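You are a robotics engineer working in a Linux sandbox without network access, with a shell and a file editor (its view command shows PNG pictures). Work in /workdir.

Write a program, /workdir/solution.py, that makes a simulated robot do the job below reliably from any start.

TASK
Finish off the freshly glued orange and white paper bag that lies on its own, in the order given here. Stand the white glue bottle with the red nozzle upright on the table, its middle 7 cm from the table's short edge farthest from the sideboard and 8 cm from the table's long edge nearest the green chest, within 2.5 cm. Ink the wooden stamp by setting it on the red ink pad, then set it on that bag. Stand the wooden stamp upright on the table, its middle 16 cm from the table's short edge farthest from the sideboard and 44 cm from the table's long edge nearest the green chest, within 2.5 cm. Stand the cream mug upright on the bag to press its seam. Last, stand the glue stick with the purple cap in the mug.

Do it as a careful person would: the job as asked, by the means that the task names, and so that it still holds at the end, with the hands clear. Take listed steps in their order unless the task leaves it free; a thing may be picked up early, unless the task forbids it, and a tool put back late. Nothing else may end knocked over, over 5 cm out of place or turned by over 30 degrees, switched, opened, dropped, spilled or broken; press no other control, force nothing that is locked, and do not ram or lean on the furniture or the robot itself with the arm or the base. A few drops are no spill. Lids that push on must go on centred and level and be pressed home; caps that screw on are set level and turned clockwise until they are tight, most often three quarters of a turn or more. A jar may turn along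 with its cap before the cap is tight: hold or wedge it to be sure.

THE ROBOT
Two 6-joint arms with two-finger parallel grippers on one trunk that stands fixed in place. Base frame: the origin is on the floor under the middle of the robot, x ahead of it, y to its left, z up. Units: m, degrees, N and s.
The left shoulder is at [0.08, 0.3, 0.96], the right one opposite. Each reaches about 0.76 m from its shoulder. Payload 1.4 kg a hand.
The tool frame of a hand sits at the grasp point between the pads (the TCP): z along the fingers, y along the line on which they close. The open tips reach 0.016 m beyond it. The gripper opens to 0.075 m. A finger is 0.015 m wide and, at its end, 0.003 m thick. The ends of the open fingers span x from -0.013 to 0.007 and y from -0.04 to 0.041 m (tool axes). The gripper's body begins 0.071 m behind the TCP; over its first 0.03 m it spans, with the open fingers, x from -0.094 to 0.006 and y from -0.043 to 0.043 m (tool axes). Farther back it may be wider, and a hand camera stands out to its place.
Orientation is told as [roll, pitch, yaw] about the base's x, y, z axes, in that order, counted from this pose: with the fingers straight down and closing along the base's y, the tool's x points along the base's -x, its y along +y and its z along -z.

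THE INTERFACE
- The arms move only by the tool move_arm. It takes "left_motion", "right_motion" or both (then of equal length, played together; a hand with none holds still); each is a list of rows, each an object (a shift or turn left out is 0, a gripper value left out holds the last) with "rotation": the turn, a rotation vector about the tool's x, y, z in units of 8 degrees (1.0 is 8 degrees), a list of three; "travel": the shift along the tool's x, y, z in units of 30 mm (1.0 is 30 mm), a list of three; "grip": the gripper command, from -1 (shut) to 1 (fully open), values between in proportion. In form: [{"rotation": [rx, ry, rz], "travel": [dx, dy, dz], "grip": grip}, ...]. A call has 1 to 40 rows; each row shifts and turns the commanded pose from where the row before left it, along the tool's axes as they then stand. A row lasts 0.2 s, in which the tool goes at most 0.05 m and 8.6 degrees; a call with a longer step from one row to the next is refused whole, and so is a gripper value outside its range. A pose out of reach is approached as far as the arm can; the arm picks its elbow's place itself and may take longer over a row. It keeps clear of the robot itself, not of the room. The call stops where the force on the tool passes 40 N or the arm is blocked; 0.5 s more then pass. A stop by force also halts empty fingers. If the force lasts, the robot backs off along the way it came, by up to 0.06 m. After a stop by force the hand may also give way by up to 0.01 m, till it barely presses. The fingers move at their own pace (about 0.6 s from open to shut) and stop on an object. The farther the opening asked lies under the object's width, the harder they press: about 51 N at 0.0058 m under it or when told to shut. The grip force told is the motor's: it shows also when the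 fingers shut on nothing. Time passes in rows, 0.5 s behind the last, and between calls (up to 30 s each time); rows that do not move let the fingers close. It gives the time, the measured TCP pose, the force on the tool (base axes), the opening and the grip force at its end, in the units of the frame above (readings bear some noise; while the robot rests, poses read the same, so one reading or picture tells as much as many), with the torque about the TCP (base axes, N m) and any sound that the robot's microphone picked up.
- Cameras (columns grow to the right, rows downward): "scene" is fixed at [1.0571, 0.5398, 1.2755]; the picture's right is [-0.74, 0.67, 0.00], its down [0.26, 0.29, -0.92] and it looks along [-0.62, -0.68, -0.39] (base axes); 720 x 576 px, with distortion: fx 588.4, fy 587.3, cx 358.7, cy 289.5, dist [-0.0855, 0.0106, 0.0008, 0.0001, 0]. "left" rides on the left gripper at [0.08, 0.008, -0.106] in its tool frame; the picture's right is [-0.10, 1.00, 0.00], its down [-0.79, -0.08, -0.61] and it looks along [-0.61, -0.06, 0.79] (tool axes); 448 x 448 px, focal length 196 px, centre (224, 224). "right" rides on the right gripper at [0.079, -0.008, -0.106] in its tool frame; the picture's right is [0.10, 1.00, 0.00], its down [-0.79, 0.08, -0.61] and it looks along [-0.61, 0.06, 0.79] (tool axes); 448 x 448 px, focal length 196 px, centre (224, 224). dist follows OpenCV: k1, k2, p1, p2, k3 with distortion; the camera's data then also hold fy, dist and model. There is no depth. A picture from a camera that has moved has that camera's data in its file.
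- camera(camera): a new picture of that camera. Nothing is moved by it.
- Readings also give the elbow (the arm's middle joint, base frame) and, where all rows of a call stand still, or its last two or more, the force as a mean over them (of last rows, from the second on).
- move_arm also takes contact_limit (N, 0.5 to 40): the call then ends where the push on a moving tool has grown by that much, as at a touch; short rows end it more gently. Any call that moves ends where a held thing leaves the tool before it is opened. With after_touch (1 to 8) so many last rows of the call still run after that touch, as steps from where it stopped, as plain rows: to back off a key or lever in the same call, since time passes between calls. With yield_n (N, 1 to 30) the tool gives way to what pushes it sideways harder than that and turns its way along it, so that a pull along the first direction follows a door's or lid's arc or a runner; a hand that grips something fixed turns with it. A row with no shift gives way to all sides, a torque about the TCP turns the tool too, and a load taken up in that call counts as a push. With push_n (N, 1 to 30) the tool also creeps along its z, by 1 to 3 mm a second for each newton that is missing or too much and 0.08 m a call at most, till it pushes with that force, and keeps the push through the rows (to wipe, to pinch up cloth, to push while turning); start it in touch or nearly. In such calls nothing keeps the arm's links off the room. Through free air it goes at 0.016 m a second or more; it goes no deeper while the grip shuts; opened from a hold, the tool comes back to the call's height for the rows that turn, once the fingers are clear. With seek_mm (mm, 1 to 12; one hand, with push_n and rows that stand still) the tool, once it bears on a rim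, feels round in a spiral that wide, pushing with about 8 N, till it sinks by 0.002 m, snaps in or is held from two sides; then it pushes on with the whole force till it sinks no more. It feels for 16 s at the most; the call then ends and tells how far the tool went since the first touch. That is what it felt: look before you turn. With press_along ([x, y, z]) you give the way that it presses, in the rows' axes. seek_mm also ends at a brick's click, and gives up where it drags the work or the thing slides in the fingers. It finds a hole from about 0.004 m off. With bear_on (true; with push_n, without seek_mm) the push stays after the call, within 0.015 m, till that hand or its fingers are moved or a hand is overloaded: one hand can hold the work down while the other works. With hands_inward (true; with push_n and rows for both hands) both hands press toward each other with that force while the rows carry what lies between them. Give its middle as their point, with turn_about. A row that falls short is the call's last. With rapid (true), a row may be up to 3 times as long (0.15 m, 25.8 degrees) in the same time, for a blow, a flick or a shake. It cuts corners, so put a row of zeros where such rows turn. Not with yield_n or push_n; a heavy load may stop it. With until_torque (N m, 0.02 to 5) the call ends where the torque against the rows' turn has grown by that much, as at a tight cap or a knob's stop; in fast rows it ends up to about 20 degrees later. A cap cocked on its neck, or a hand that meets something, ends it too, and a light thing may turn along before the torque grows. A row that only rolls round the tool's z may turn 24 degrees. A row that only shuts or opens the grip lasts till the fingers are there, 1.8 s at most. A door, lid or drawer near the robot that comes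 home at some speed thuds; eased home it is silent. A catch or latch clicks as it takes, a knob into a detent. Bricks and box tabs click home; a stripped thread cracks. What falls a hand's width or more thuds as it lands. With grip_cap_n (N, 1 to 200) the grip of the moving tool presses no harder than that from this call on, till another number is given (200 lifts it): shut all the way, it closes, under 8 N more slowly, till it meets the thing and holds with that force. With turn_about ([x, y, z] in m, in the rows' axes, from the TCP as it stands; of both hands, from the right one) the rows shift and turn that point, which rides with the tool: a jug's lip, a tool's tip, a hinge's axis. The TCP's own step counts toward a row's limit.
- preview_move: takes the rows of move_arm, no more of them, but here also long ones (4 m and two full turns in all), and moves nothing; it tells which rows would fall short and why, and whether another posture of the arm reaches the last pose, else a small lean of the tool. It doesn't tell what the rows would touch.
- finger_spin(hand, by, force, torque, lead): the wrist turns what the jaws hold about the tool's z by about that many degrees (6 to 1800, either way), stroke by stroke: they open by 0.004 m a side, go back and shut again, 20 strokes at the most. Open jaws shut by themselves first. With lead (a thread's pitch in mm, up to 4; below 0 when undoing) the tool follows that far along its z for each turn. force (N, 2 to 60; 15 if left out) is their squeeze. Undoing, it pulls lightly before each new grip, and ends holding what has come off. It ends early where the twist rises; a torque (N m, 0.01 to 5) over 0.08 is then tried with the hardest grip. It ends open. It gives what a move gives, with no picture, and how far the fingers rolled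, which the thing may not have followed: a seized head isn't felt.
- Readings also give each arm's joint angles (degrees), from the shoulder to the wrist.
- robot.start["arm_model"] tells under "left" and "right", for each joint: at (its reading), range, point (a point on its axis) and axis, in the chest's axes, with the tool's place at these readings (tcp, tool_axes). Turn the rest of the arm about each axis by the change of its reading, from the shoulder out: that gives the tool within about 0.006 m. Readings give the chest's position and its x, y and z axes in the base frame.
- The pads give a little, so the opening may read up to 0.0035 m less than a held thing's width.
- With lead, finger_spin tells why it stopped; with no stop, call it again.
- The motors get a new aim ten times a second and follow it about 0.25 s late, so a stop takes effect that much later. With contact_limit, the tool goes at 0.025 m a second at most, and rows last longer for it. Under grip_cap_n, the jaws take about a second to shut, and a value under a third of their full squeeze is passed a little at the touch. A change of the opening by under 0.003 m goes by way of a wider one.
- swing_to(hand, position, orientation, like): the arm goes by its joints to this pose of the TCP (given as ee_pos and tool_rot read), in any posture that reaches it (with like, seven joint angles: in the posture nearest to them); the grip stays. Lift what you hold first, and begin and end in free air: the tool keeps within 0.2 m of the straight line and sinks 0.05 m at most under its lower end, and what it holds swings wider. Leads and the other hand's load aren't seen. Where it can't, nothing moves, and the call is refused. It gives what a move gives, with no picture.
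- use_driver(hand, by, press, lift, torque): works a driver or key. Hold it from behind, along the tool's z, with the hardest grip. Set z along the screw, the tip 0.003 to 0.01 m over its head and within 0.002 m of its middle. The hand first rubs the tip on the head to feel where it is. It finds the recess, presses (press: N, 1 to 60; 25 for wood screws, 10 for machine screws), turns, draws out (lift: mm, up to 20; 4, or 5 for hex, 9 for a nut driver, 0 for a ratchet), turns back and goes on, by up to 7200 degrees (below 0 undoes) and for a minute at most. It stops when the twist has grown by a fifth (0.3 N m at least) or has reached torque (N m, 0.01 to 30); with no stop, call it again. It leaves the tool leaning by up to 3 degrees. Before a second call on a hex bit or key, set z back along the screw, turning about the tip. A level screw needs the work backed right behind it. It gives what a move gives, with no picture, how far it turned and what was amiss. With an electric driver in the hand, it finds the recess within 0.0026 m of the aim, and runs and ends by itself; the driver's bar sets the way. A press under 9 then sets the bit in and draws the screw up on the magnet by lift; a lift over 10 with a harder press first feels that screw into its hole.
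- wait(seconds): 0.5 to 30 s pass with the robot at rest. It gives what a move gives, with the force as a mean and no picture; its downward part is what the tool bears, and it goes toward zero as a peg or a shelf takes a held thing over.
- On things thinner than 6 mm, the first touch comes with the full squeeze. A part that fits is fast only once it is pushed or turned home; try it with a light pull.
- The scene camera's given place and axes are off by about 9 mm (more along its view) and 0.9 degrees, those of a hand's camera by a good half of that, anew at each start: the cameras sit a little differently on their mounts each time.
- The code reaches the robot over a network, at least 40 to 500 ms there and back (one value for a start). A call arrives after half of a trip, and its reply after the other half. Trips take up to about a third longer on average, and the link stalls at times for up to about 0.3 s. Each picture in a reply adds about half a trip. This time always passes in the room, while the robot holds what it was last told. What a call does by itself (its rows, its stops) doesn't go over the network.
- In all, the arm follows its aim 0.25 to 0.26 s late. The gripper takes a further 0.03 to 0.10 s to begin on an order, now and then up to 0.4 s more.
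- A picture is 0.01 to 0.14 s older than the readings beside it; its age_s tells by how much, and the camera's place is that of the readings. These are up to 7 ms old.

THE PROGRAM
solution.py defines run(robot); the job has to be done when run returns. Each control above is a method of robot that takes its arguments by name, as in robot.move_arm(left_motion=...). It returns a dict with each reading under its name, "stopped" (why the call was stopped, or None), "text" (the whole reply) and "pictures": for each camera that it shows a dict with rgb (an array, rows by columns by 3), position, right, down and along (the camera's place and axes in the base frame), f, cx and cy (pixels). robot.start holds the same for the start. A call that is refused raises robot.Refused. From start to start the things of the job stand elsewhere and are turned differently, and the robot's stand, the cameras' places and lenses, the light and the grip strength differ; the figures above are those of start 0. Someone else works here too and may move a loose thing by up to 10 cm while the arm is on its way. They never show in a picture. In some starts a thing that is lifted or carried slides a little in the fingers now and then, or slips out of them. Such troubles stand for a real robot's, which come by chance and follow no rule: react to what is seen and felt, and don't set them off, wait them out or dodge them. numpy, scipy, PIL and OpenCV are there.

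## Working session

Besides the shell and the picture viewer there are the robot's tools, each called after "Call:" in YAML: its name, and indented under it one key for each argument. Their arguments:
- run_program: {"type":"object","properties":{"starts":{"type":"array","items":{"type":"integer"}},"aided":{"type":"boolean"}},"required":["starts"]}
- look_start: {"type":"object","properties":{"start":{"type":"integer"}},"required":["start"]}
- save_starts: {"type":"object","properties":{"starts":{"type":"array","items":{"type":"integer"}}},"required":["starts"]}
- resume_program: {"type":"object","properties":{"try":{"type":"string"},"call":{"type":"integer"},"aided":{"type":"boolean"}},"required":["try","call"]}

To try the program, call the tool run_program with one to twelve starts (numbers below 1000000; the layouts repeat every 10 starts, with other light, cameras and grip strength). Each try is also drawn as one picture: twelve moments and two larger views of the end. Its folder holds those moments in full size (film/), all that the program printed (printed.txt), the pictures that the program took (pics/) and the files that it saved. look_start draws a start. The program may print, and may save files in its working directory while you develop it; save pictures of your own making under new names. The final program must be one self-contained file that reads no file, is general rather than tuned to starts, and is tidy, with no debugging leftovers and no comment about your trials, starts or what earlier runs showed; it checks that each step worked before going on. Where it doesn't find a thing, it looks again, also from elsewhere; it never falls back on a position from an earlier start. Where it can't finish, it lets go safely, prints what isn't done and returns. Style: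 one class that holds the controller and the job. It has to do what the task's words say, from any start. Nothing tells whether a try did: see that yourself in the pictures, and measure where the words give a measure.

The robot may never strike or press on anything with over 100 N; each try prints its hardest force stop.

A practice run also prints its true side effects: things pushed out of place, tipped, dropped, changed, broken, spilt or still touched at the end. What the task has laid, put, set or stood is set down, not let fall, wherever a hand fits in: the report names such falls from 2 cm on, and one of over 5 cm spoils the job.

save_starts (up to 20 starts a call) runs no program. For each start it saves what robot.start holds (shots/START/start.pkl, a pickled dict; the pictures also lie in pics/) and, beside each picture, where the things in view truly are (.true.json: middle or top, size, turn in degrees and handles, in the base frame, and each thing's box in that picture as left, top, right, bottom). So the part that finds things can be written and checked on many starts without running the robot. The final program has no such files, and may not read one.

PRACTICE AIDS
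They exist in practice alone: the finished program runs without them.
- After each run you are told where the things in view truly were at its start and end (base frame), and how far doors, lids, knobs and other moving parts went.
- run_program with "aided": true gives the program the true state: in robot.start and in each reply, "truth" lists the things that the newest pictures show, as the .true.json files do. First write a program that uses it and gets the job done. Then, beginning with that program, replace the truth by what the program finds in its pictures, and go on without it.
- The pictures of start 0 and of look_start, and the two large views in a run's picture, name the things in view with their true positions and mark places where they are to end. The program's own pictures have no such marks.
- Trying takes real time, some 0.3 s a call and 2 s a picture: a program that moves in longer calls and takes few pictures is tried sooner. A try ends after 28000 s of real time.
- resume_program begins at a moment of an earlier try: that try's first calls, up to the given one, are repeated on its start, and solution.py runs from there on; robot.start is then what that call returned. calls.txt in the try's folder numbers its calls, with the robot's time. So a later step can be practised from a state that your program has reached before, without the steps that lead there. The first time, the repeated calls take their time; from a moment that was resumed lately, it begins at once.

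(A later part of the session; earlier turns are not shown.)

```bash
cd /workdir/dev && cat p0.py p1.py
```

```text
"""Finishes the glued paper bag: bottle up, stamp inked and used, mug on the bag, stick in the mug.

The arms' readings and the cameras' places are only roughly true, so the robot first calibrates
itself by matching the tablecloth between the hand cameras and the scene camera. Things are found
by fitting their shapes to the pictures. Every step is a planned pick and place that is looked at
before, during and after, and is repeated if it did not hold.

Poses are 4 x 4 matrices in the base frame, lengths are in metres and angles in radians.
"""
import itertools
from functools import partial
from types import SimpleNamespace as Record

import cv2
import numpy as np
from scipy.spatial import cKDTree
from scipy.spatial.transform import Rotation

HANDS = ("left", "right")
JOINTS = [0, 1, 3, 4, 5, 6]  # the third of the seven readings belongs to no joint
UP = np.array([0.0, 0.0, 1.0])
FULL_OPENING = 0.075
BEAM = np.array([[-0.05, -0.44, 0.79], [0.168, 0.44, 0.86]])  # the bar that carries the shoulders
PAD_MIDDLE = -0.003  # the tool's x at the middle of the tapering finger pads
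FRICTION = np.radians([0.2, 0.25, 0.4, 0.3, 0.3, 0.3])  # how far each joint stays behind its aim
STRETCH_FRICTION = np.radians([0, 1.1, 0, 0, 0, 0])  # and how much more for each metre of reach
DIP = 0.018  # how far a moving hand may sink under its path, for each metre of reach

TABLE_TOP = 0.75
CLOTH_HUE = np.array([1.08, 1.0, 1.0])  # the checked cloth's mean red, green and blue, in proportion
EDGE_ROUNDING = 0.008  # the cloth curves out of sight this far inside the table's edge
BOTTLE_PLACE = (0.08, 0.07)  # from the long edge by the chest, from the short edge
STAMP_PLACE = (0.44, 0.16)
MUG_FLOOR = 0.009
CLUTTER_HEIGHT = 0.025  # taken for all else that lies on the cloth
STANDOFF = 0.085  # the open hand comes from and leaves to this far from a grasp
LIFT = 0.035  # a thing is first lifted this far
MOST_TRIES = 12  # at one step
STILL_THERE = 0.9  # this share of the agreement that finds a thing is enough at its known place
NEAR_MISSES = 0.019 * np.array([(1, 0, 0), (0, 1, 0), (-1, 0, 0), (0, -1, 0)])  # tried round a thing that fits poorly

# How a held thing may have moved in the fingers, as (swing about their closing line, slide downward).
LOAD_GUESSES = [(0, 0), (0.25, 0), (-0.25, 0), (0, 0.012), (0.55, 0), (-0.55, 0), (0.25, 0.015), (-0.25, 0.015),
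                (0, 0.025), (0.9, 0), (-0.9, 0), (1.3, 0), (-1.3, 0)]
LOAD_SPREAD = [0.005, 0.002, 0.005, 0.04, 0.12, 0.06]  # how far off each guess may be, in the tool's axes
FIRM_SPREAD = [0.003, 0.0015, 0.003, 0.015, 0.025, 0.025]  # the same for a thing that has not moved

# The first looks, as (point on the table, camera's place) for the left arm; the right one mirrors them.
SURVEY = [((0.42, 0.27), (0.34, 0.3, 1.08)), ((0.66, 0.24), (0.46, 0.28, 1.06)),
          ((0.68, 0.0), (0.48, 0.13, 1.02)), ((0.42, 0.0), (0.38, 0.1, 1.06))]

# Pictures are matched in a plan view: their projection on this grid in the table's plane.
CELL = 0.002
GRID = np.stack(np.meshgrid(np.arange(0.1, 1.0, CELL), np.arange(-0.75, 0.75, CELL), [TABLE_TOP],
                            indexing="ij"), -1)[:, :, 0].astype(np.float32)

# Expected size of the errors that the calibration estimates.
SCENE_SPREAD = [0.009] * 3 + [0.011] * 3  # the scene camera's shift and turn
ARM_SPREAD = [0.025] * 6 + [0.002, 0.003, 0.012, 0.01] + [0.002] * 3 + [0.006] * 3  # offsets, sag, tool
VIEW_SPREAD = np.array([0.0012] * 3 + [0.005] * 3)  # what the arm's model leaves unexplained
EDGE_WEIGHT = 10  # of the papers' edges against the check pattern
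WORST_MISFIT = 3.4  # a picture that is off by more of these spreads is taken to be wrongly matched


class BagFinisher:
    """The controller and the job."""

    def __init__(self, robot):
        self.robot = robot
        self.reading = dict(robot.start)
        self.random = np.random.default_rng(0)
        self.arms = {hand: self.build_arm(hand) for hand in HANDS}
        self.things = self.build_things()
        self.error_spread = np.array(SCENE_SPREAD + 2 * ARM_SPREAD)
        self.error = np.zeros(len(self.error_spread))
        self.error_covariance = np.diag(self.error_spread ** 2)
        self.gains = {camera: np.ones(3) for camera in ("scene",) + HANDS}  # white balance
        self.scenes = []  # scene pictures, oldest first
        self.matched = []  # hand pictures that the calibration rests on
        self.reference = None  # the scene pictures' plan view
        self.table = None  # pose of the table's corner
        self.cloth = None  # grid cells seen to be bare cloth
        self.on_cloth = None  # grid cells within the cloth's bounds
        self.clutter = np.zeros((0, 3))  # points on whatever else stands on the table
        self.failed_grasps = []  # tool poses at which a pick went wrong

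    # ------------------------------------------------------------------ geometry

    @staticmethod
    def pose(position=(0, 0, 0), turn=(0, 0, 0), axes=None):
        """Poses from positions and either rotation vectors or matrices."""
        if axes is None:
            turn = np.asarray(turn, float)
            axes = Rotation.from_rotvec(turn.reshape(-1, 3)).as_matrix().reshape(turn.shape + (3,))
        position = np.asarray(position, float)
        pose = np.zeros(np.broadcast_shapes(position.shape[:-1], axes.shape[:-2]) + (4, 4))
        pose[..., :3, :3], pose[..., :3, 3], pose[..., 3, 3] = axes, position, 1
        return pose

    @staticmethod
    def apply(pose, points):
        return np.atleast_2d(points) @ np.swapaxes(pose[..., :3, :3], -1, -2) + pose[..., None, :3, 3]

    @staticmethod
    def shifted(pose, shift):
        pose = pose.copy()
        pose[..., :3, 3] += shift
        return pose

    @staticmethod
    def displaced(pose, change):
        """The pose shifted by change[:3] and turned about its own origin by change[3:]."""
        pose = pose.copy()
        pose[:3, :3] = Rotation.from_rotvec(change[3:]).as_matrix() @ pose[:3, :3]
        pose[:3, 3] += change[:3]
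        return pose

    @staticmethod
    def difference(target, pose):
        """The change that displaces pose to target."""
        turn = Rotation.from_matrix(target[:3, :3] @ pose[:3, :3].T).as_rotvec()
        return np.r_[target[:3, 3] - pose[:3, 3], turn]

    @staticmethod
    def point_motion(points, centre):
        """How points move with a small shift and a small turn about centre (n x 3 x 6)."""
        turning = np.cross(np.eye(3), (points - centre)[:, None]).transpose(0, 2, 1)
        return np.concatenate([np.broadcast_to(np.eye(3), turning.shape), turning], 2)

    @staticmethod
    def blur(image, sigma):
        return cv2.GaussianBlur(image.astype(np.float32), (0, 0), sigma)

    @staticmethod
    def sample(image, pixels):
        """The image at these pixel places (rows x columns x 2), zero outside it."""
        pixels = np.clip(pixels - 0.5, -9, 2000).astype(np.float32)
        return cv2.remap(image, pixels[..., 0], pixels[..., 1], cv2.INTER_LINEAR)

    # ------------------------------------------------------------------ the things' shapes

    @staticmethod
    def lathe(colour, profile, half=(1, 1), squareness=2, sides=24):
        """A convex part: rings at the profile's (height, radius), stretched by half."""
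        angle = (np.arange(sides) + 0.5) * 2 * np.pi / sides
        ring = np.c_[np.cos(angle), np.sin(angle)]
        ring = np.sign(ring) * np.abs(ring) ** (2 / squareness) * half
        rings = np.array([np.c_[ring * radius, np.full(sides, z)] for z, radius in profile])
        return Record(colour=colour, rings=rings, corners=rings.reshape(-1, 3))

    @staticmethod
    def hold(height, width, opening, force, leans, radius=0, first=0, step=15, backs=(0,), cost=0, play=0.006):
        """A place to pinch a thing.

        first and step give the fingers' azimuths and backs how far they stop short. Shut jaws that stand wider
        than width and play have caught something else.
        """
        return Record(height=height, width=width, opening=opening, force=force, leans=leans, radius=radius,
                      first=np.radians(first), step=np.radians(step), backs=backs, cost=cost, play=play)

    def build_thing(self, name, parts, sure, key, rests, holds=(), labels=()):
        """sure is the agreement with pictures that counts as found, key the point that is searched for
        first, and rests are the (turns about z, x and y, height) in which the thing can rest."""
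        surface, probes = [], {}
        for part in parts:
            for low, high in zip(part.rings, part.rings[1:]):
                steps = int(np.linalg.norm(high - low, axis=1).max() / 0.003) + 2
                surface.append(np.linspace(low, high, steps).reshape(-1, 3))
            outer = part.rings[np.ptp(part.rings, axis=1).any(1)]
            rings = np.linspace(outer[0], outer[-1], 3)[:, ::outer.shape[1] // 6].reshape(-1, 3)
            inner = 0.7 * rings + 0.3 * rings.mean(0)
            probes.setdefault(part.colour, []).extend(inner if np.ptp(inner) > 0.09 or part is parts[0] else inner[::3])
        surface = np.concatenate(surface)
        surface = surface[np.unique(np.rint(surface / 0.003), axis=0, return_index=True)[1]]
        foot = np.ptp(parts[0].corners, axis=0) / 2 + (0.013, 0.013, 0)
        surround = [foot * (x, y, 1) for x, y in itertools.product(np.linspace(-1, 1, 5), repeat=2)
                    if 1 in (abs(x), abs(y))]
        rests = [self.pose((0, 0, height), axes=Rotation.from_euler("zxy", turns, degrees=True).as_matrix())
                 for turns, height in rests]
        return Record(name=name, parts=parts, surface=surface, tree=cKDTree(surface), surround=np.array(surround),
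                      probes={colour: np.array(points) for colour, points in probes.items()}, key=np.array(key),
                      middle=(surface.min(0) + surface.max(0)) / 2, rests=rests, flat=not holds, holds=holds,
                      round=np.ptp(np.ptp(surface[:, :2], axis=0)) < 0.005, labels=labels, sure=sure,
                      pose=None, held=False, missing=True, placed=False)

    def build_things(self):
        """Each thing's origin is in the middle of its foot, with z along its upright axis."""
        lathe, upright = self.lathe, ((0, 0, 0), 0)
        bottle = [
            lathe("white", [(0, 0), (0, 0.86), (0.005, 1), (0.076, 1), (0.083, 0.86), (0.088, 0.55)],
                  (0.0265, 0.015), 3.2, 36),
            lathe("white", [(0.088, 0.015), (0.103, 0.015), (0.103, 0)]),
            lathe("red", [(0.108, 0.0085), (0.12, 0.0075), (0.133, 0.004), (0.135, 0.002)], sides=12)]
        stamp = [
            lathe("wood", [(0.004, 0), (0.004, 1), (0.018, 1), (0.018, 0)], (0.03, 0.0148), 12, 36),
            lathe("wood", [(0.018, 0.0085), (0.036, 0.007)], sides=12),
            lathe("wood", [(0.036, 0.007), (0.05, 0.0127), (0.058, 0.0155), (0.065, 0.016),
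                           (0.072, 0.0125), (0.078, 0.002)])]
        stamp_labels = [Record(corners=np.array(list(itertools.product((-0.026, 0.026), [side], (0.003, 0.0165)))),
                               facing=np.array([0, side, 0])) for side in (-0.015, 0.015)]
        mug = [lathe("cream", [(0, 0), (0, 0.036), (0.005, 0.039), (0.095, 0.039), (0.095, 0.0345),
                               (MUG_FLOOR, 0.0345), (MUG_FLOOR, 0)], sides=64)]
        bow = np.array([(0.039, 0, 0.075), (0.059, 0, 0.075), (0.072, 0, 0.059), (0.069, 0, 0.038),
                        (0.055, 0, 0.024), (0.039, 0, 0.021)])
        for start, end in zip(bow, bow[1:]):
            tube = lathe("cream", [(0, 0.0052), (np.linalg.norm(end - start), 0.0052)], sides=12)
            place = self.pose(start, (0, np.arctan2(*(end - start)[::2]), 0))
            mug.append(Record(colour="cream", rings=self.apply(place, tube.rings),
                              corners=self.apply(place, tube.corners)))
        stick = [lathe("pale", [(0, 0), (0, 0.0122), (0.059, 0.0122)]),
                 lathe("purple", [(0.059, 0.012), (0.094, 0.012), (0.097, 0.009), (0.097, 0)])]
        pad = [lathe("ink", [(0, 1), (0, 1), (0, 0)], (0.0517, 0.033), 60)]
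        bag = [lathe("paper", [(0, 1), (0, 1), (0, 0)], (0.0825, 0.0525), 200)]
        leans = np.arange(-64, 65, 8)
        bottle_holds = [self.hold(height, width, FULL_OPENING, 25, np.arange(-110, 111, 5), first=first, step=180,
                                  backs=(0.002, 0.006, 0.009), cost=8 * abs(height - 0.05))
                        for height in (0.048, 0.062) for first, width in ((90, 0.053), (0, 0.03))]
        things = [
            self.build_thing("glue stick", stick, 0.5, (0, 0, 0.078), [upright, ((0, 90, 0), 0.012)],
                             [self.hold(0.084, 0.024, 0.06, 25, leans, backs=(0.002, 0.007), play=0.002),
                              self.hold(0.084, 0.024, 0.038, 25, leans, backs=(0.007,), cost=1, play=0.002)]),
            self.build_thing("glue bottle", bottle, 0.55, (0, 0, 0.118),
                             [upright, ((0, 90, 0), 0.015), ((0, 0, 90), 0.0265)], bottle_holds),
            self.build_thing("stamp", stamp, 0.55, (0, 0, 0.06), [upright, ((0, 88, 0), 0.0148), ((0, 0, 104), 0.032)],
                             [self.hold(0.063, 0.032, 0.068, 40, leans, backs=(-0.002, 0.005))], stamp_labels),
            self.build_thing("mug", mug, 0.62, (0, 0, 0.06), [upright, ((-28, 90, 0), 0.039), ((208, 90, 0), 0.039)],
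                             [self.hold(0.082, 0.006, 0.036, 200, leans, radius=0.0367),
                              self.hold(0.087, 0.006, 0.036, 200, (-72, -64, 64, 72), radius=0.0367, cost=3)]),
            self.build_thing("ink pad", pad, 0.75, (0, 0, 0), [((0, 0, 0), 0.014)]),
            self.build_thing("bag", bag, 0.86, (0, 0, 0), [((0, 0, 0), 0.002)])]
        return {thing.name: thing for thing in things}

    # ------------------------------------------------------------------ the arms' model

    def build_arm(self, hand):
        model = self.reading["arm_model"][hand]
        points, axes = np.array(model["point"])[JOINTS], np.array(model["axis"])[JOINTS]
        angles, sense = np.radians(model["at"])[JOINTS], np.sign(axes[0, 2])
        outward = np.array([np.cos(sense * angles[0]), np.sin(sense * angles[0]), 0])
        forearm = points[3] - points[2]
        wrist = points[4] + axes[4] * ((points[5] - points[4]) @ axes[4])
        tool = self.read_pose(hand)
        first = len(SCENE_SPREAD) + len(ARM_SPREAD) * HANDS.index(hand)
        mount = np.linalg.inv(tool) @ self.camera_pose(self.reading["pictures"][hand])
        return Record(
            hand=hand, sense=sense, limits=np.radians(model["range"])[JOINTS],
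            base=np.r_[points[0, :2], points[1, 2]] + self.reading["chest position"],
            shoulder=(points[1] - points[0]) @ outward, upper=np.linalg.norm(points[2] - points[1]),
            fore=np.linalg.norm(forearm), wrist=np.linalg.norm(wrist - points[3]),
            kink=np.arctan2(forearm @ outward, forearm[2]) - angles[1] - angles[2],
            tcp=np.array(model["tool_axes"]) @ (model["tcp"] - wrist),
            errors=np.arange(first, first + len(ARM_SPREAD)), given_mount=mount, mount=mount,
            command=tool, residual=(np.zeros(3), np.zeros(6)), load=None, hold=None, grasp=None)

    def read_pose(self, hand):
        turn = Rotation.from_euler("xyz", self.reading[hand + "_tool_rot"], degrees=True)
        return self.pose(self.reading[hand + "_ee_pos"], axes=turn.as_matrix() * [-1, 1, -1])

    def opening(self, arm):
        return self.reading[arm.hand + "_grip_width"]

    def chain(self, arm, angles):
        """For joint angles (... x 6): a point on and the direction of each axis, and the tool's pose."""
        swing, roll, spin = (arm.sense * angles[..., i, None] for i in (0, 4, 5))
        outward = np.concatenate([np.cos(swing), np.sin(swing), 0 * swing], -1)
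        across = np.cross(UP, outward)
        slopes = np.cumsum(angles[..., 1:4], -1)

        def along(slope):
            return np.sin(slope)[..., None] * outward + np.cos(slope)[..., None] * UP

        shoulder = arm.base + arm.shoulder * outward
        elbow = shoulder + arm.upper * along(slopes[..., 0])
        bend = elbow + arm.fore * along(slopes[..., 1] + arm.kink)
        wrist = bend + arm.wrist * along(slopes[..., 2])
        hinge = along(slopes[..., 2] + np.pi / 2)
        roll = roll - arm.sense * np.pi / 2
        z = np.cos(roll) * along(slopes[..., 2]) - np.sin(roll) * across
        x = np.cos(spin) * hinge + np.sin(spin) * np.cross(z, hinge)
        axes = np.stack([x, np.cross(z, x), z], -1)
        points = np.stack([arm.base + 0 * wrist, shoulder, elbow, bend, wrist, wrist], -2)
        directions = np.stack([UP + 0 * z, across, across, across, hinge, z], -2)
        return points, directions, self.pose(wrist + axes @ arm.tcp, axes=axes)

    @staticmethod
    def solve(arm, poses):
        """Joint angles for tool poses, and how far they stay from any limit (below 0: out of reach)."""
        x, z = poses[..., :3, 0], poses[..., :3, 2]
        wrist = poses[..., :3, 3] - poses[..., :3, :3] @ arm.tcp - arm.base
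        swing = np.arctan2(wrist[..., 1], wrist[..., 0])
        cos, sin = np.cos(swing), np.sin(swing)
        slope = np.arctan2(z[..., 0] * cos + z[..., 1] * sin, z[..., 2]) % (2 * np.pi)
        roll = np.pi / 2 - arm.sense * np.arcsin(np.clip(z[..., 1] * cos - z[..., 0] * sin, -1, 1))
        hinge = np.stack([np.cos(slope) * cos, np.cos(slope) * sin, -np.sin(slope)], -1)
        spin = arm.sense * np.arctan2((np.cross(hinge, x) * z).sum(-1), (hinge * x).sum(-1))
        out = np.hypot(wrist[..., 0], wrist[..., 1]) - arm.shoulder - arm.wrist * np.sin(slope)
        height = wrist[..., 2] - arm.wrist * np.cos(slope)
        stretch = (out ** 2 + height ** 2 - arm.upper ** 2 - arm.fore ** 2) / (2 * arm.upper * arm.fore)
        fold = np.arccos(np.clip(stretch, -1, 1))
        lean = np.arctan2(out, height) - np.arctan2(arm.fore * np.sin(fold), arm.upper + arm.fore * np.cos(fold))
        elbow = fold - arm.kink
        angles = np.stack([arm.sense * swing, lean, elbow, slope - lean - elbow, roll, spin], -1)
        slack = np.minimum(angles - arm.limits[:, 0], arm.limits[:, 1] - angles).min(-1)
        return angles, np.minimum(slack, (fold - 0.25) / 2.5)

    def error_effects(self, arm, read):
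        """How each of the arm's errors displaces the tool from where it is read (6 x errors)."""
        points, directions, _ = self.chain(arm, self.solve(arm, read)[0])
        twists = np.c_[np.cross(directions, read[:3, 3] - points), directions]
        masses = [(1.4, points[1:3].mean(0)), (1.0, points[2:4].mean(0)), (0.8, points[4]),
                  (0.8, points[4] + 0.07 * directions[5])]
        sag = [twists[joint] * sum(np.cross(place - points[joint], -9.8 * mass * UP) @ directions[joint]
                                   for mass, place in masses[joint - 1:]) for joint in range(1, 5)]
        return np.c_[twists.T, np.array(sag).T, np.kron(np.eye(2), read[:3, :3])]

    def tool_error(self, arm, read):
        """The calibrated error, with what the last picture showed beyond it if that was taken nearby."""
        place, residual = arm.residual
        nearness = np.exp(-(np.linalg.norm(read[:3, 3] - place) / 0.15) ** 2)
        return self.error_effects(arm, read) @ self.error[arm.errors] + nearness * residual

    def tool(self, arm):
        """Where the tool truly is."""
        read = self.read_pose(arm.hand)
        return self.displaced(read, self.tool_error(arm, read))

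    def as_read(self, arm, pose):
        """What the arm reads when its tool truly is at pose."""
        read = pose
        for _ in range(2):
            read = self.displaced(pose, -self.tool_error(arm, read))
        return read

    @staticmethod
    def gripper_parts(opening):
        """The gripper as convex parts in the tool frame; only the fingers' outlines are exact."""
        def finger(side, colour, *sections):
            corners = [(x, side * (opening / 2 + y), z) for z, back, thick, back_thick in sections
                       for x, y in ((0.003, 0), (0.003, thick), (back, 0), (back, back_thick))]
            return Record(colour=colour, corners=np.array(corners))

        def block(*spans):
            return Record(colour=None, corners=np.array(list(itertools.product(*spans))))

        tip, waist, root = (0.016, -0.002, 0.0028, 0.0025), (-0.04, -0.041, 0.022, 0.008), (-0.062, -0.09, 0.029, 0.02)
        return ([finger(side, "steel", tip, waist) for side in (-1, 1)]
                + [finger(side, None, waist, root) for side in (-1, 1)]
                + [block((0.003, -0.09), (-0.052, 0.052), (-0.056, -0.09)),
                   block((-0.012, -0.07), (-0.03, 0.03), (-0.09, -0.15))])

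    @staticmethod
    def hand_spheres(opening):
        """Spheres (x, y, z, radius) in the tool frame that fill the fingers, body and camera."""
        spheres = []
        for z in (0.014, 0.009, 0.004, -0.002, -0.009, -0.017, -0.026, -0.037, -0.05):
            radius = np.interp(-z, (-0.016, 0.05), (0.0015, 0.013))
            back = np.interp(-z, (-0.016, 0, 0.037, 0.05), (-0.006, -0.014, -0.045, -0.08))
            count = int((0.005 - back - 2 * radius) / max(1.4 * radius, 0.004)) + 2
            for x, side in itertools.product(np.linspace(back + radius, 0.005 - radius, count), (-1, 1)):
                spheres.append((x, side * (opening / 2 + radius), z, radius))
        spheres += [(x, y, -0.074, 0.026) for x in np.linspace(-0.078, -0.012, 4)
                    for y in np.linspace(-0.04, 0.04, 5)]
        spheres += [(-0.044, 0, z, 0.04) for z in (-0.1, -0.125, -0.15, -0.175)]
        spheres += [(x, 0, -0.108, 0.016) for x in (0, 0.02, 0.04, 0.06)]
        return np.array(spheres + [(0.085, 0, -0.109, 0.027), (-0.08, 0, -0.1, 0.032)])

    def arm_spheres(self, arm, poses, opening):
        """Centres (poses x spheres x 3) and radii of spheres that fill the hand and the forearm."""
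        hand = self.hand_spheres(opening)
        points, directions, _ = self.chain(arm, self.solve(arm, poses)[0])
        links = np.linspace(points[:, 3], points[:, 2], 6, axis=1)
        motor = points[:, 4:5] - 0.06 * directions[:, 4:5]
        centres = np.concatenate([self.apply(poses, hand[:, :3]), links, motor], 1)
        return centres, np.r_[hand[:, 3], np.full(7, 0.05)]
```

```bash
cd /workdir/dev && cat p2.py
```

```text
    # ------------------------------------------------------------------ pictures

    def camera_pose(self, picture):
        left, _, right = np.linalg.svd(np.array([picture[key] for key in ("right", "down", "along")]).T)
        return self.pose(picture["position"], axes=left @ right)

    def make_view(self, name, picture):
        """A picture with its lens, the pose at which it was read and the pixels free of the robot."""
        arm = self.arms.get(name)
        view = Record(camera=name, arm=arm, rgb=np.asarray(picture["rgb"]), read=self.camera_pose(picture), colours={},
                      focal=np.array([picture["f"], picture.get("fy", picture["f"])]),
                      centre=np.array([picture["cx"], picture["cy"]]),
                      distortion=np.array(picture.get("dist", np.zeros(5))), change=self.error[:6].copy())
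        if arm:
            view.read = view.read @ np.linalg.inv(arm.given_mount)
            view.effects = self.error_effects(arm, view.read)
            view.change, view.opening = view.effects @ self.error[arm.errors], self.opening(arm)
        self.place_view(view)
        robot = np.zeros(view.rgb.shape[:2], np.uint8)
        for other in self.arms.values():
            if other is arm:
                robot |= cv2.dilate(self.silhouette(view, self.gripper_parts(view.opening), view.origin),
                                    np.ones((7, 7) if self.matched else (21, 21)))
                continue
            centres, radii = self.arm_spheres(other, self.tool(other)[None], self.opening(other))
            for pixel, depth, radius in zip(*self.project(view, centres[0]), radii):
                if depth > 0.06:
                    cv2.circle(robot, np.int32(pixel).tolist(), int(view.focal[0] * (radius + 0.006) / depth), 1, -1)
        view.free = (1 - robot).astype(np.float32)
        for thing in self.things.values():
            if thing.pose is not None and not thing.flat:
                robot |= cv2.dilate(self.silhouette(view, thing.parts, thing.pose), np.ones((7, 7)))
        view.bare = 1 - robot
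        return view

    def balanced(self, view):
        """The picture without its grain and its camera's colour cast, which burnt-out pixels do not have."""
        image = self.blur(view.rgb, 0.6)
        unburnt = np.clip((255 - image.min(-1, keepdims=True)) / 60, 0, 1)
        return image * (1 + np.float32(self.gains[view.camera] - 1) * unburnt)

    def place_view(self, view):
        view.origin = self.displaced(view.read, view.change)
        view.pose = view.origin @ view.arm.mount if view.arm else view.origin

    def take_view(self, name):
        """A new picture; once the robot is calibrated, it refines the calibration too."""
        view = self.make_view(name, self.robot.camera(camera=name)["pictures"][name])
        if not view.arm:
            self.scenes = self.scenes[:2] + [view]
        elif self.matched:
            for old in self.matched:
                old.colours = {}
            self.locate_view(view)
        return view

    @staticmethod
    def distort(view, flat):
        k1, k2, p1, p2, k3 = view.distortion
        x, y = flat[..., 0], flat[..., 1]
        r = np.minimum(x * x + y * y, 2)
        gain = 1 + r * (k1 + r * (k2 + r * k3))
        return np.stack([x * gain + 2 * p1 * x * y + p2 * (r + 2 * x * x),
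                         y * gain + 2 * p2 * x * y + p1 * (r + 2 * y * y)], -1)

    def project(self, view, points):
        """Pixels and depths of points; points behind the camera land far outside the picture."""
        local = (points - view.pose[:3, 3].astype(points.dtype)) @ view.pose[:3, :3].astype(points.dtype)
        depth = local[..., 2]
        flat = np.where(depth[..., None] > 0.005, local[..., :2] / np.maximum(depth, 0.005)[..., None], 20)
        return (self.distort(view, flat) if view.distortion.any() else flat) * view.focal + view.centre, depth

    def on_table(self, view, pixels):
        """Where the rays through pixels meet the table's plane."""
        flat = seen = (pixels - view.centre) / view.focal
        for _ in range(4 * view.distortion.any()):
            flat = flat + seen - self.distort(view, flat)
        rays = np.c_[flat, np.ones(len(flat))] @ view.pose[:3, :3].T
        return view.pose[:3, 3] + rays * (TABLE_TOP - view.pose[2, 3]) / rays[:, 2:]

    def plane_motion(self, view, points):
        """How points seen on the table's plane move as the view is displaced (n x 2 x 6)."""
        rays = points - view.pose[:3, 3]
        onto_plane = np.eye(3) - rays[:, :, None] * UP / rays[:, 2, None, None]
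        return (onto_plane @ self.point_motion(points, view.origin[:3, 3]))[:, :2]

    def silhouette(self, view, parts, pose):
        mask = np.zeros(view.rgb.shape[:2], np.uint8)
        for part in parts:
            pixels, depth = self.project(view, self.apply(pose, part.corners))
            if (depth > 0.005).sum() > 2:
                corners = np.int32(np.clip(pixels[depth > 0.005] - 0.5, -2000, 2000) * 8)
                cv2.fillConvexPoly(mask, cv2.convexHull(corners), 1, shift=3)
        return mask

    # ------------------------------------------------------------------ calibration

    def plan_view(self, view):
        """The picture laid on the table's plane: the cloth, its check pattern and the edges of the papers on it."""
        pixels, depth = self.project(view, GRID)
        image = self.sample(self.balanced(view), pixels)
        sharp = depth ** 2 / (view.focal[0] * (view.pose[2, 3] - TABLE_TOP)) < 0.009
        seen = cv2.erode(np.uint8((self.sample(np.float32(view.bare), pixels) > 0.99) & sharp), np.ones((3, 3))) > 0
        light = image.sum(-1) + 12
        redness, warmth = (image[..., 0] - image[..., 1]) / light, (image[..., 1] - image[..., 2]) / light
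        plain = seen & (np.abs(warmth + 0.01) < 0.05) & (light < 480) & (np.abs(redness - 0.03) < 0.25)
        checked = (self.blur(plain & (redness < -0.025), 6) > 0.05) & (self.blur(plain & (redness > 0.05), 6) > 0.05)
        whole = cv2.morphologyEx(np.uint8(plain & checked), cv2.MORPH_CLOSE, np.ones((3, 3)))
        cloth = np.float32(cv2.erode(whole, np.ones((3, 3))))

        def mean(values, sigma, where=cloth):
            return self.blur(values * where, sigma) / (self.blur(where, sigma) + 1e-4)

        pattern = []
        for values, sigma, weight in ((redness, 7, 1.0), (np.log(light), 3, 0.6)):
            detail = mean(values, 1) - mean(values, sigma)
            pattern.append(weight * cloth * np.clip(detail / np.sqrt(mean(detail ** 2, 7) + 2e-5), -2, 2))
        paper = np.clip(5 * np.log(light / (np.median(light[cloth > 0]) if cloth.any() else 200)) - 2.75, -1, 1)
        return Record(image=image, seen=seen, whole=whole > 0, cloth=cloth, pattern=np.stack(pattern, -1),
                      edges=np.float32(seen * (paper - mean(paper, 2.5, seen))))

    def balance(self, views):
        """Sets each camera's gains so that it sees the cloth in its usual hue."""
        for camera, gains in self.gains.items():
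            plans = [self.plan_view(view) for view in views if view.camera == camera]
            cloth = np.concatenate([plan.image[plan.cloth > 0] for plan in plans])
            if len(cloth) > 1000:
                gains *= CLOTH_HUE * cloth[:, 1].mean() / cloth.mean(0)
        for view in views:
            view.colours = {}

    def update_reference(self):
        plans = [self.plan_view(view) for view in self.scenes]
        count, seen = sum(plan.cloth for plan in plans), sum(np.float32(plan.seen) for plan in plans)
        self.reference = Record(pattern=sum(plan.pattern for plan in plans) / np.maximum(count, 1)[..., None],
                                edges=sum(plan.edges for plan in plans) / np.maximum(seen, 1),
                                cloth=np.minimum(count, 1), change=self.error[:6].copy())

    def correlate(self, plan, reach, edge_weight=0):
        """For patches of a plan view: their places, and how well each fits the reference at shifts of up to reach.

        The check repeats; the papers' edges tell which repeat is the right one.
        """
        half, reference = 10, self.reference
        size, span = (2 * half + 1,) * 2, half + reach
        cover = cv2.blur(plan.cloth * cv2.blur(reference.cloth, (reach, reach)), size)
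        telling = (cover > 0.35) | (edge_weight * cv2.blur(plan.edges ** 2, size) > 0.15)
        own_energy, energy = (plan.pattern ** 2).sum(-1), (reference.pattern ** 2).sum(-1)
        layers = ((reference.pattern, plan.pattern), (energy, plan.cloth), (reference.cloth, own_energy),
                  (reference.edges, plan.edges / np.prod(size, dtype=np.float32)))
        points, fits = [], []
        for i, j in itertools.product(*(range(span, length - span, 12) for length in cover.shape)):
            if telling[i, j]:
                patch, window = (np.s_[i - far:i + far + 1, j - far:j + far + 1] for far in (half, span))
                check, theirs, own, edges = (cv2.matchTemplate(fixed[window], moving[patch], cv2.TM_CCORR)
                                             for fixed, moving in layers)
                fits.append(check / np.sqrt((theirs + 25) * (own + 25)) + edge_weight * edges)
                weight = plan.cloth[patch] * reference.cloth[patch] + 1e-3
                points.append((GRID[patch] * weight[..., None]).sum((0, 1), float) / weight.sum(dtype=float))
        return np.reshape(points, (-1, 3)), np.reshape(fits, (-1, 2 * reach + 1, 2 * reach + 1))

    def open_displacements(self, view):
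        """How the view may still be displaced against the scene (a covariance's root), and by how many cells."""
        ahead = self.on_table(view, view.centre * np.array([[0.5, 0.2], [1.5, 0.2], [1, 0.6]]))
        own, theirs = (self.plane_motion(other, ahead).reshape(6, 6) for other in (view, self.scenes[0]))
        effects = np.zeros((6, len(self.error)))
        effects[:, :6], effects[:, view.arm.errors] = -np.linalg.lstsq(own, theirs, rcond=1e-2)[0], view.effects
        root = np.linalg.cholesky(effects @ self.error_covariance @ effects.T + np.diag((1.5 * VIEW_SPREAD) ** 2))
        return root, int(np.clip(3 * np.linalg.norm(own @ root, axis=1).mean() / CELL, 7, 32))

    def search_view(self, view):
        """Tries the displacements that are still open, takes the one that fits best and tells its lead."""
        root, reach = self.open_displacements(view)
        points, fits = self.correlate(self.plan_view(view), reach, EDGE_WEIGHT)
        if len(points) < 8:
            return 0
        motion = self.plane_motion(view, points) @ root / CELL
        patches = np.arange(len(points))[:, None]

        def score(tries):
            cells = np.clip(np.rint(motion @ tries.T).astype(int) + reach, 0, 2 * reach)
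            return fits[patches, cells[:, 0], cells[:, 1]].sum(0) - 0.2 * (tries ** 2).sum(1)

        tries = self.random.normal(size=(reach, 30 * reach, 6))
        tries[0, 0] = 0
        tries = tries.reshape(-1, 6)[np.argsort(-np.ravel([score(batch) for batch in tries]))[:3 * reach]]
        stiffness = np.einsum("kai,kaj->ij", motion, motion) / len(points) / 6 + 2 * np.eye(6)
        step = np.linalg.cholesky(np.linalg.inv(stiffness))
        for size in np.geomspace(0.8, 0.1, 10):
            near = tries[:, None] + size * self.random.normal(size=(len(tries), 40, 6)) @ step.T
            near[:, 0] = tries
            scores = score(near.reshape(-1, 6)).reshape(len(tries), -1)
            tries, scores = near[np.arange(len(tries)), scores.argmax(1)], scores.max(1)
        best = tries[scores.argmax()]
        rivals = np.linalg.norm(motion @ (tries - best).T, axis=1).mean(0) > 6
        view.change = view.change + root @ best
        self.place_view(view)
        return scores.max() - scores[rivals].max(initial=0)

    def match_view(self, view):
        """Pairs the view's pixels with the scene camera's where both show the same bit of cloth; False if few do."""
        reach, own, theirs = 4, [], []
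        points, fits = self.correlate(self.plan_view(view), reach)
        for point, fit in zip(points, fits):
            i, j = np.unravel_index(fit.argmax(), fit.shape)
            if fit[i, j] > 0.55 and 0 < min(i, j) and max(i, j) < 2 * reach:
                before, after = fit[[i - 1, i], [j, j - 1]], fit[[i + 1, i], [j, j + 1]]
                peak = (i, j) + (after - before) / (4 * fit[i, j] - 2 * after - 2 * before + 1e-9)
                own.append(point)
                theirs.append(point + CELL * np.r_[peak - reach, 0])
        if len(own) < max(8, 0.4 * len(points)):
            return False
        scene = Record(**{**vars(self.scenes[0]), "change": self.reference.change})
        self.place_view(scene)
        view.pairs = self.project(view, np.array(own))[0], self.project(scene, np.array(theirs))[0]
        return True

    def adjust(self):
        """Fits the scene camera's, the arms' and each picture's errors to all pixel pairs."""
        count = len(self.error)
        for _ in range(5):
            normal, pull, views = np.diag(self.error_spread ** -2.0), -self.error / self.error_spread ** 2, []
            for view in self.matched:
                own, theirs = self.on_table(view, view.pairs[0]), self.on_table(self.scenes[0], view.pairs[1])
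                rows = np.zeros((2 * len(own) + 6, 6 + count))
                rows[:-6, :6] = self.plane_motion(view, own).reshape(-1, 6)
                rows[:-6, 6:12] = -self.plane_motion(self.scenes[0], theirs).reshape(-1, 6)
                rows[-6:, :6], rows[-6:, 6 + view.arm.errors] = np.eye(6), -view.effects
                gaps, residual = (theirs - own)[:, :2], self.unexplained(view)
                trust = 1 / (1 + (gaps ** 2).sum(1) / (0.002 ** 2 + np.median((gaps ** 2).sum(1))))
                weights = np.r_[np.repeat(trust, 2) / 0.0015 ** 2, VIEW_SPREAD ** -2.0]
                block, side = rows.T @ (rows * weights[:, None]), rows.T @ (weights * np.r_[gaps.ravel(), -residual])
                inverse = np.linalg.inv(block[:6, :6])
                normal += block[6:, 6:] - block[6:, :6] @ inverse @ block[:6, 6:]
                pull += side[6:] - block[6:, :6] @ inverse @ side[:6]
                views.append((view, inverse @ side[:6], inverse @ block[:6, 6:]))
            self.error_covariance = np.linalg.inv(normal)
            step = self.error_covariance @ pull
            self.error += step
            for view, alone, coupling in views:
                view.change = view.change + alone - coupling @ step
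            for view in self.scenes:
                view.change = self.error[:6].copy()
            for view in self.matched + self.scenes:
                self.place_view(view)
        if np.abs(self.error[:6] - self.reference.change).max() > 0.0005:
            self.update_reference()

    def expect(self, view):
        """Places a hand picture by the calibration alone."""
        view.change = view.effects @ self.error[view.arm.errors]
        self.place_view(view)

    def unexplained(self, view):
        return view.change - view.effects @ self.error[view.arm.errors]

    def misfit(self, view):
        return np.linalg.norm(self.unexplained(view) / VIEW_SPREAD)

    def consistent(self):
        return all(self.misfit(view) < WORST_MISFIT for view in self.matched)

    def locate_view(self, view):
        """Adds a hand picture to the calibration, if its cloth can be matched beyond doubt."""
        self.expect(view)
        if self.search_view(view) > 1.5 and self.match_view(view):
            self.matched.append(view)
            self.adjust()
            view.arm.residual = view.read[:3, 3], self.unexplained(view)
        else:
            self.expect(view)

    def unmatched(self, views):
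        return [view for view in views if all(view is not other for other in self.matched)]

    def reconcile(self, views):
        """Drops the matched pictures that the others contradict, and matches the rest by what those tell."""
        self.adjust()
        while not self.consistent():
            self.matched = sorted(self.matched, key=self.misfit)[:-1]
            self.adjust()
        for view in self.unmatched(views):
            self.locate_view(view)
        self.matched = [view for view in self.matched if self.match_view(view)]
        self.adjust()
        for view in self.unmatched(views):
            self.expect(view)

    def keep_better(self, views, earlier):
        """Reconciles the matches, or goes back to the earlier ones if the pictures agreed better under those."""
        self.reconcile(views)
        merit = sum(self.correlate(self.plan_view(view), 2, EDGE_WEIGHT)[1].max((1, 2)).sum() for view in views)
        if earlier is None or merit > 0.985 * earlier.merit:
            return Record(merit=merit, matched=list(self.matched), pairs=[view.pairs for view in self.matched])
        self.matched = list(earlier.matched)
        for view, pairs in zip(earlier.matched, earlier.pairs):
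            view.pairs = pairs
        self.reconcile(views)
        return earlier

    def undo_slip(self, arm):
        """Shifts an arm's pictures together if they fit better a whole repeat of the check away; True if so."""
        reach, views = 30, [view for view in self.matched if view.arm is arm]
        total = np.zeros((2 * reach + 1,) * 2)
        for view in views:
            total += self.correlate(self.plan_view(view), reach, 4 * EDGE_WEIGHT)[1].sum(0)
        slip = np.array(np.unravel_index(total.argmax(), total.shape)) - reach
        if np.abs(slip).max() < 6 or total.max() < total[reach, reach] + 5:
            return False
        for view in views:
            view.change[:2] += CELL * slip
            self.place_view(view)
        self.matched = [view for view in self.matched if view.arm is not arm or self.match_view(view)]
        return True

    def calibrate_mount(self, arm, views):
        """Finds how the camera sits on the hand from the open fingers' outlines."""
        fingers = Record(name="fingers", parts=self.gripper_parts(views[0].opening), middle=np.zeros(3), labels=())
        camera = self.pose(axes=arm.given_mount[:3, :3])
        fixed = [Record(**{**vars(view), "pose": camera, "free": np.ones_like(view.free)}) for view in views]
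        pose, _ = self.fit(fingers, self.pose(-arm.given_mount[:3, 3]), fixed, [0.005] * 3 + [0.006] * 3,
                           reach=0.014, frame=np.eye(4))
        arm.mount = np.linalg.inv(pose) @ camera

    def calibrate(self, views):
        """Calibrates on hand pictures; it takes rounds, since one repeat of the check may be taken for another."""
        for _ in range(2):
            self.balance(views + self.scenes)
        for arm in self.arms.values():
            self.calibrate_mount(arm, [view for view in views if view.arm is arm])
        self.update_reference()
        self.matched, best = [], None
        self.adjust()
        for view in views:
            self.expect(view)
        for doubt, lead in ((1, 8), (0.6, 1.5)):
            self.error_covariance = doubt * np.diag(self.error_spread ** 2)
            self.matched = [view for view in views if self.search_view(view) > lead and self.match_view(view)]
            best = self.keep_better(views, best)
        for _ in range(3):
            if not any([self.undo_slip(arm) for arm in self.arms.values()]) and self.consistent():
                break
            best = self.keep_better(views, best)
```

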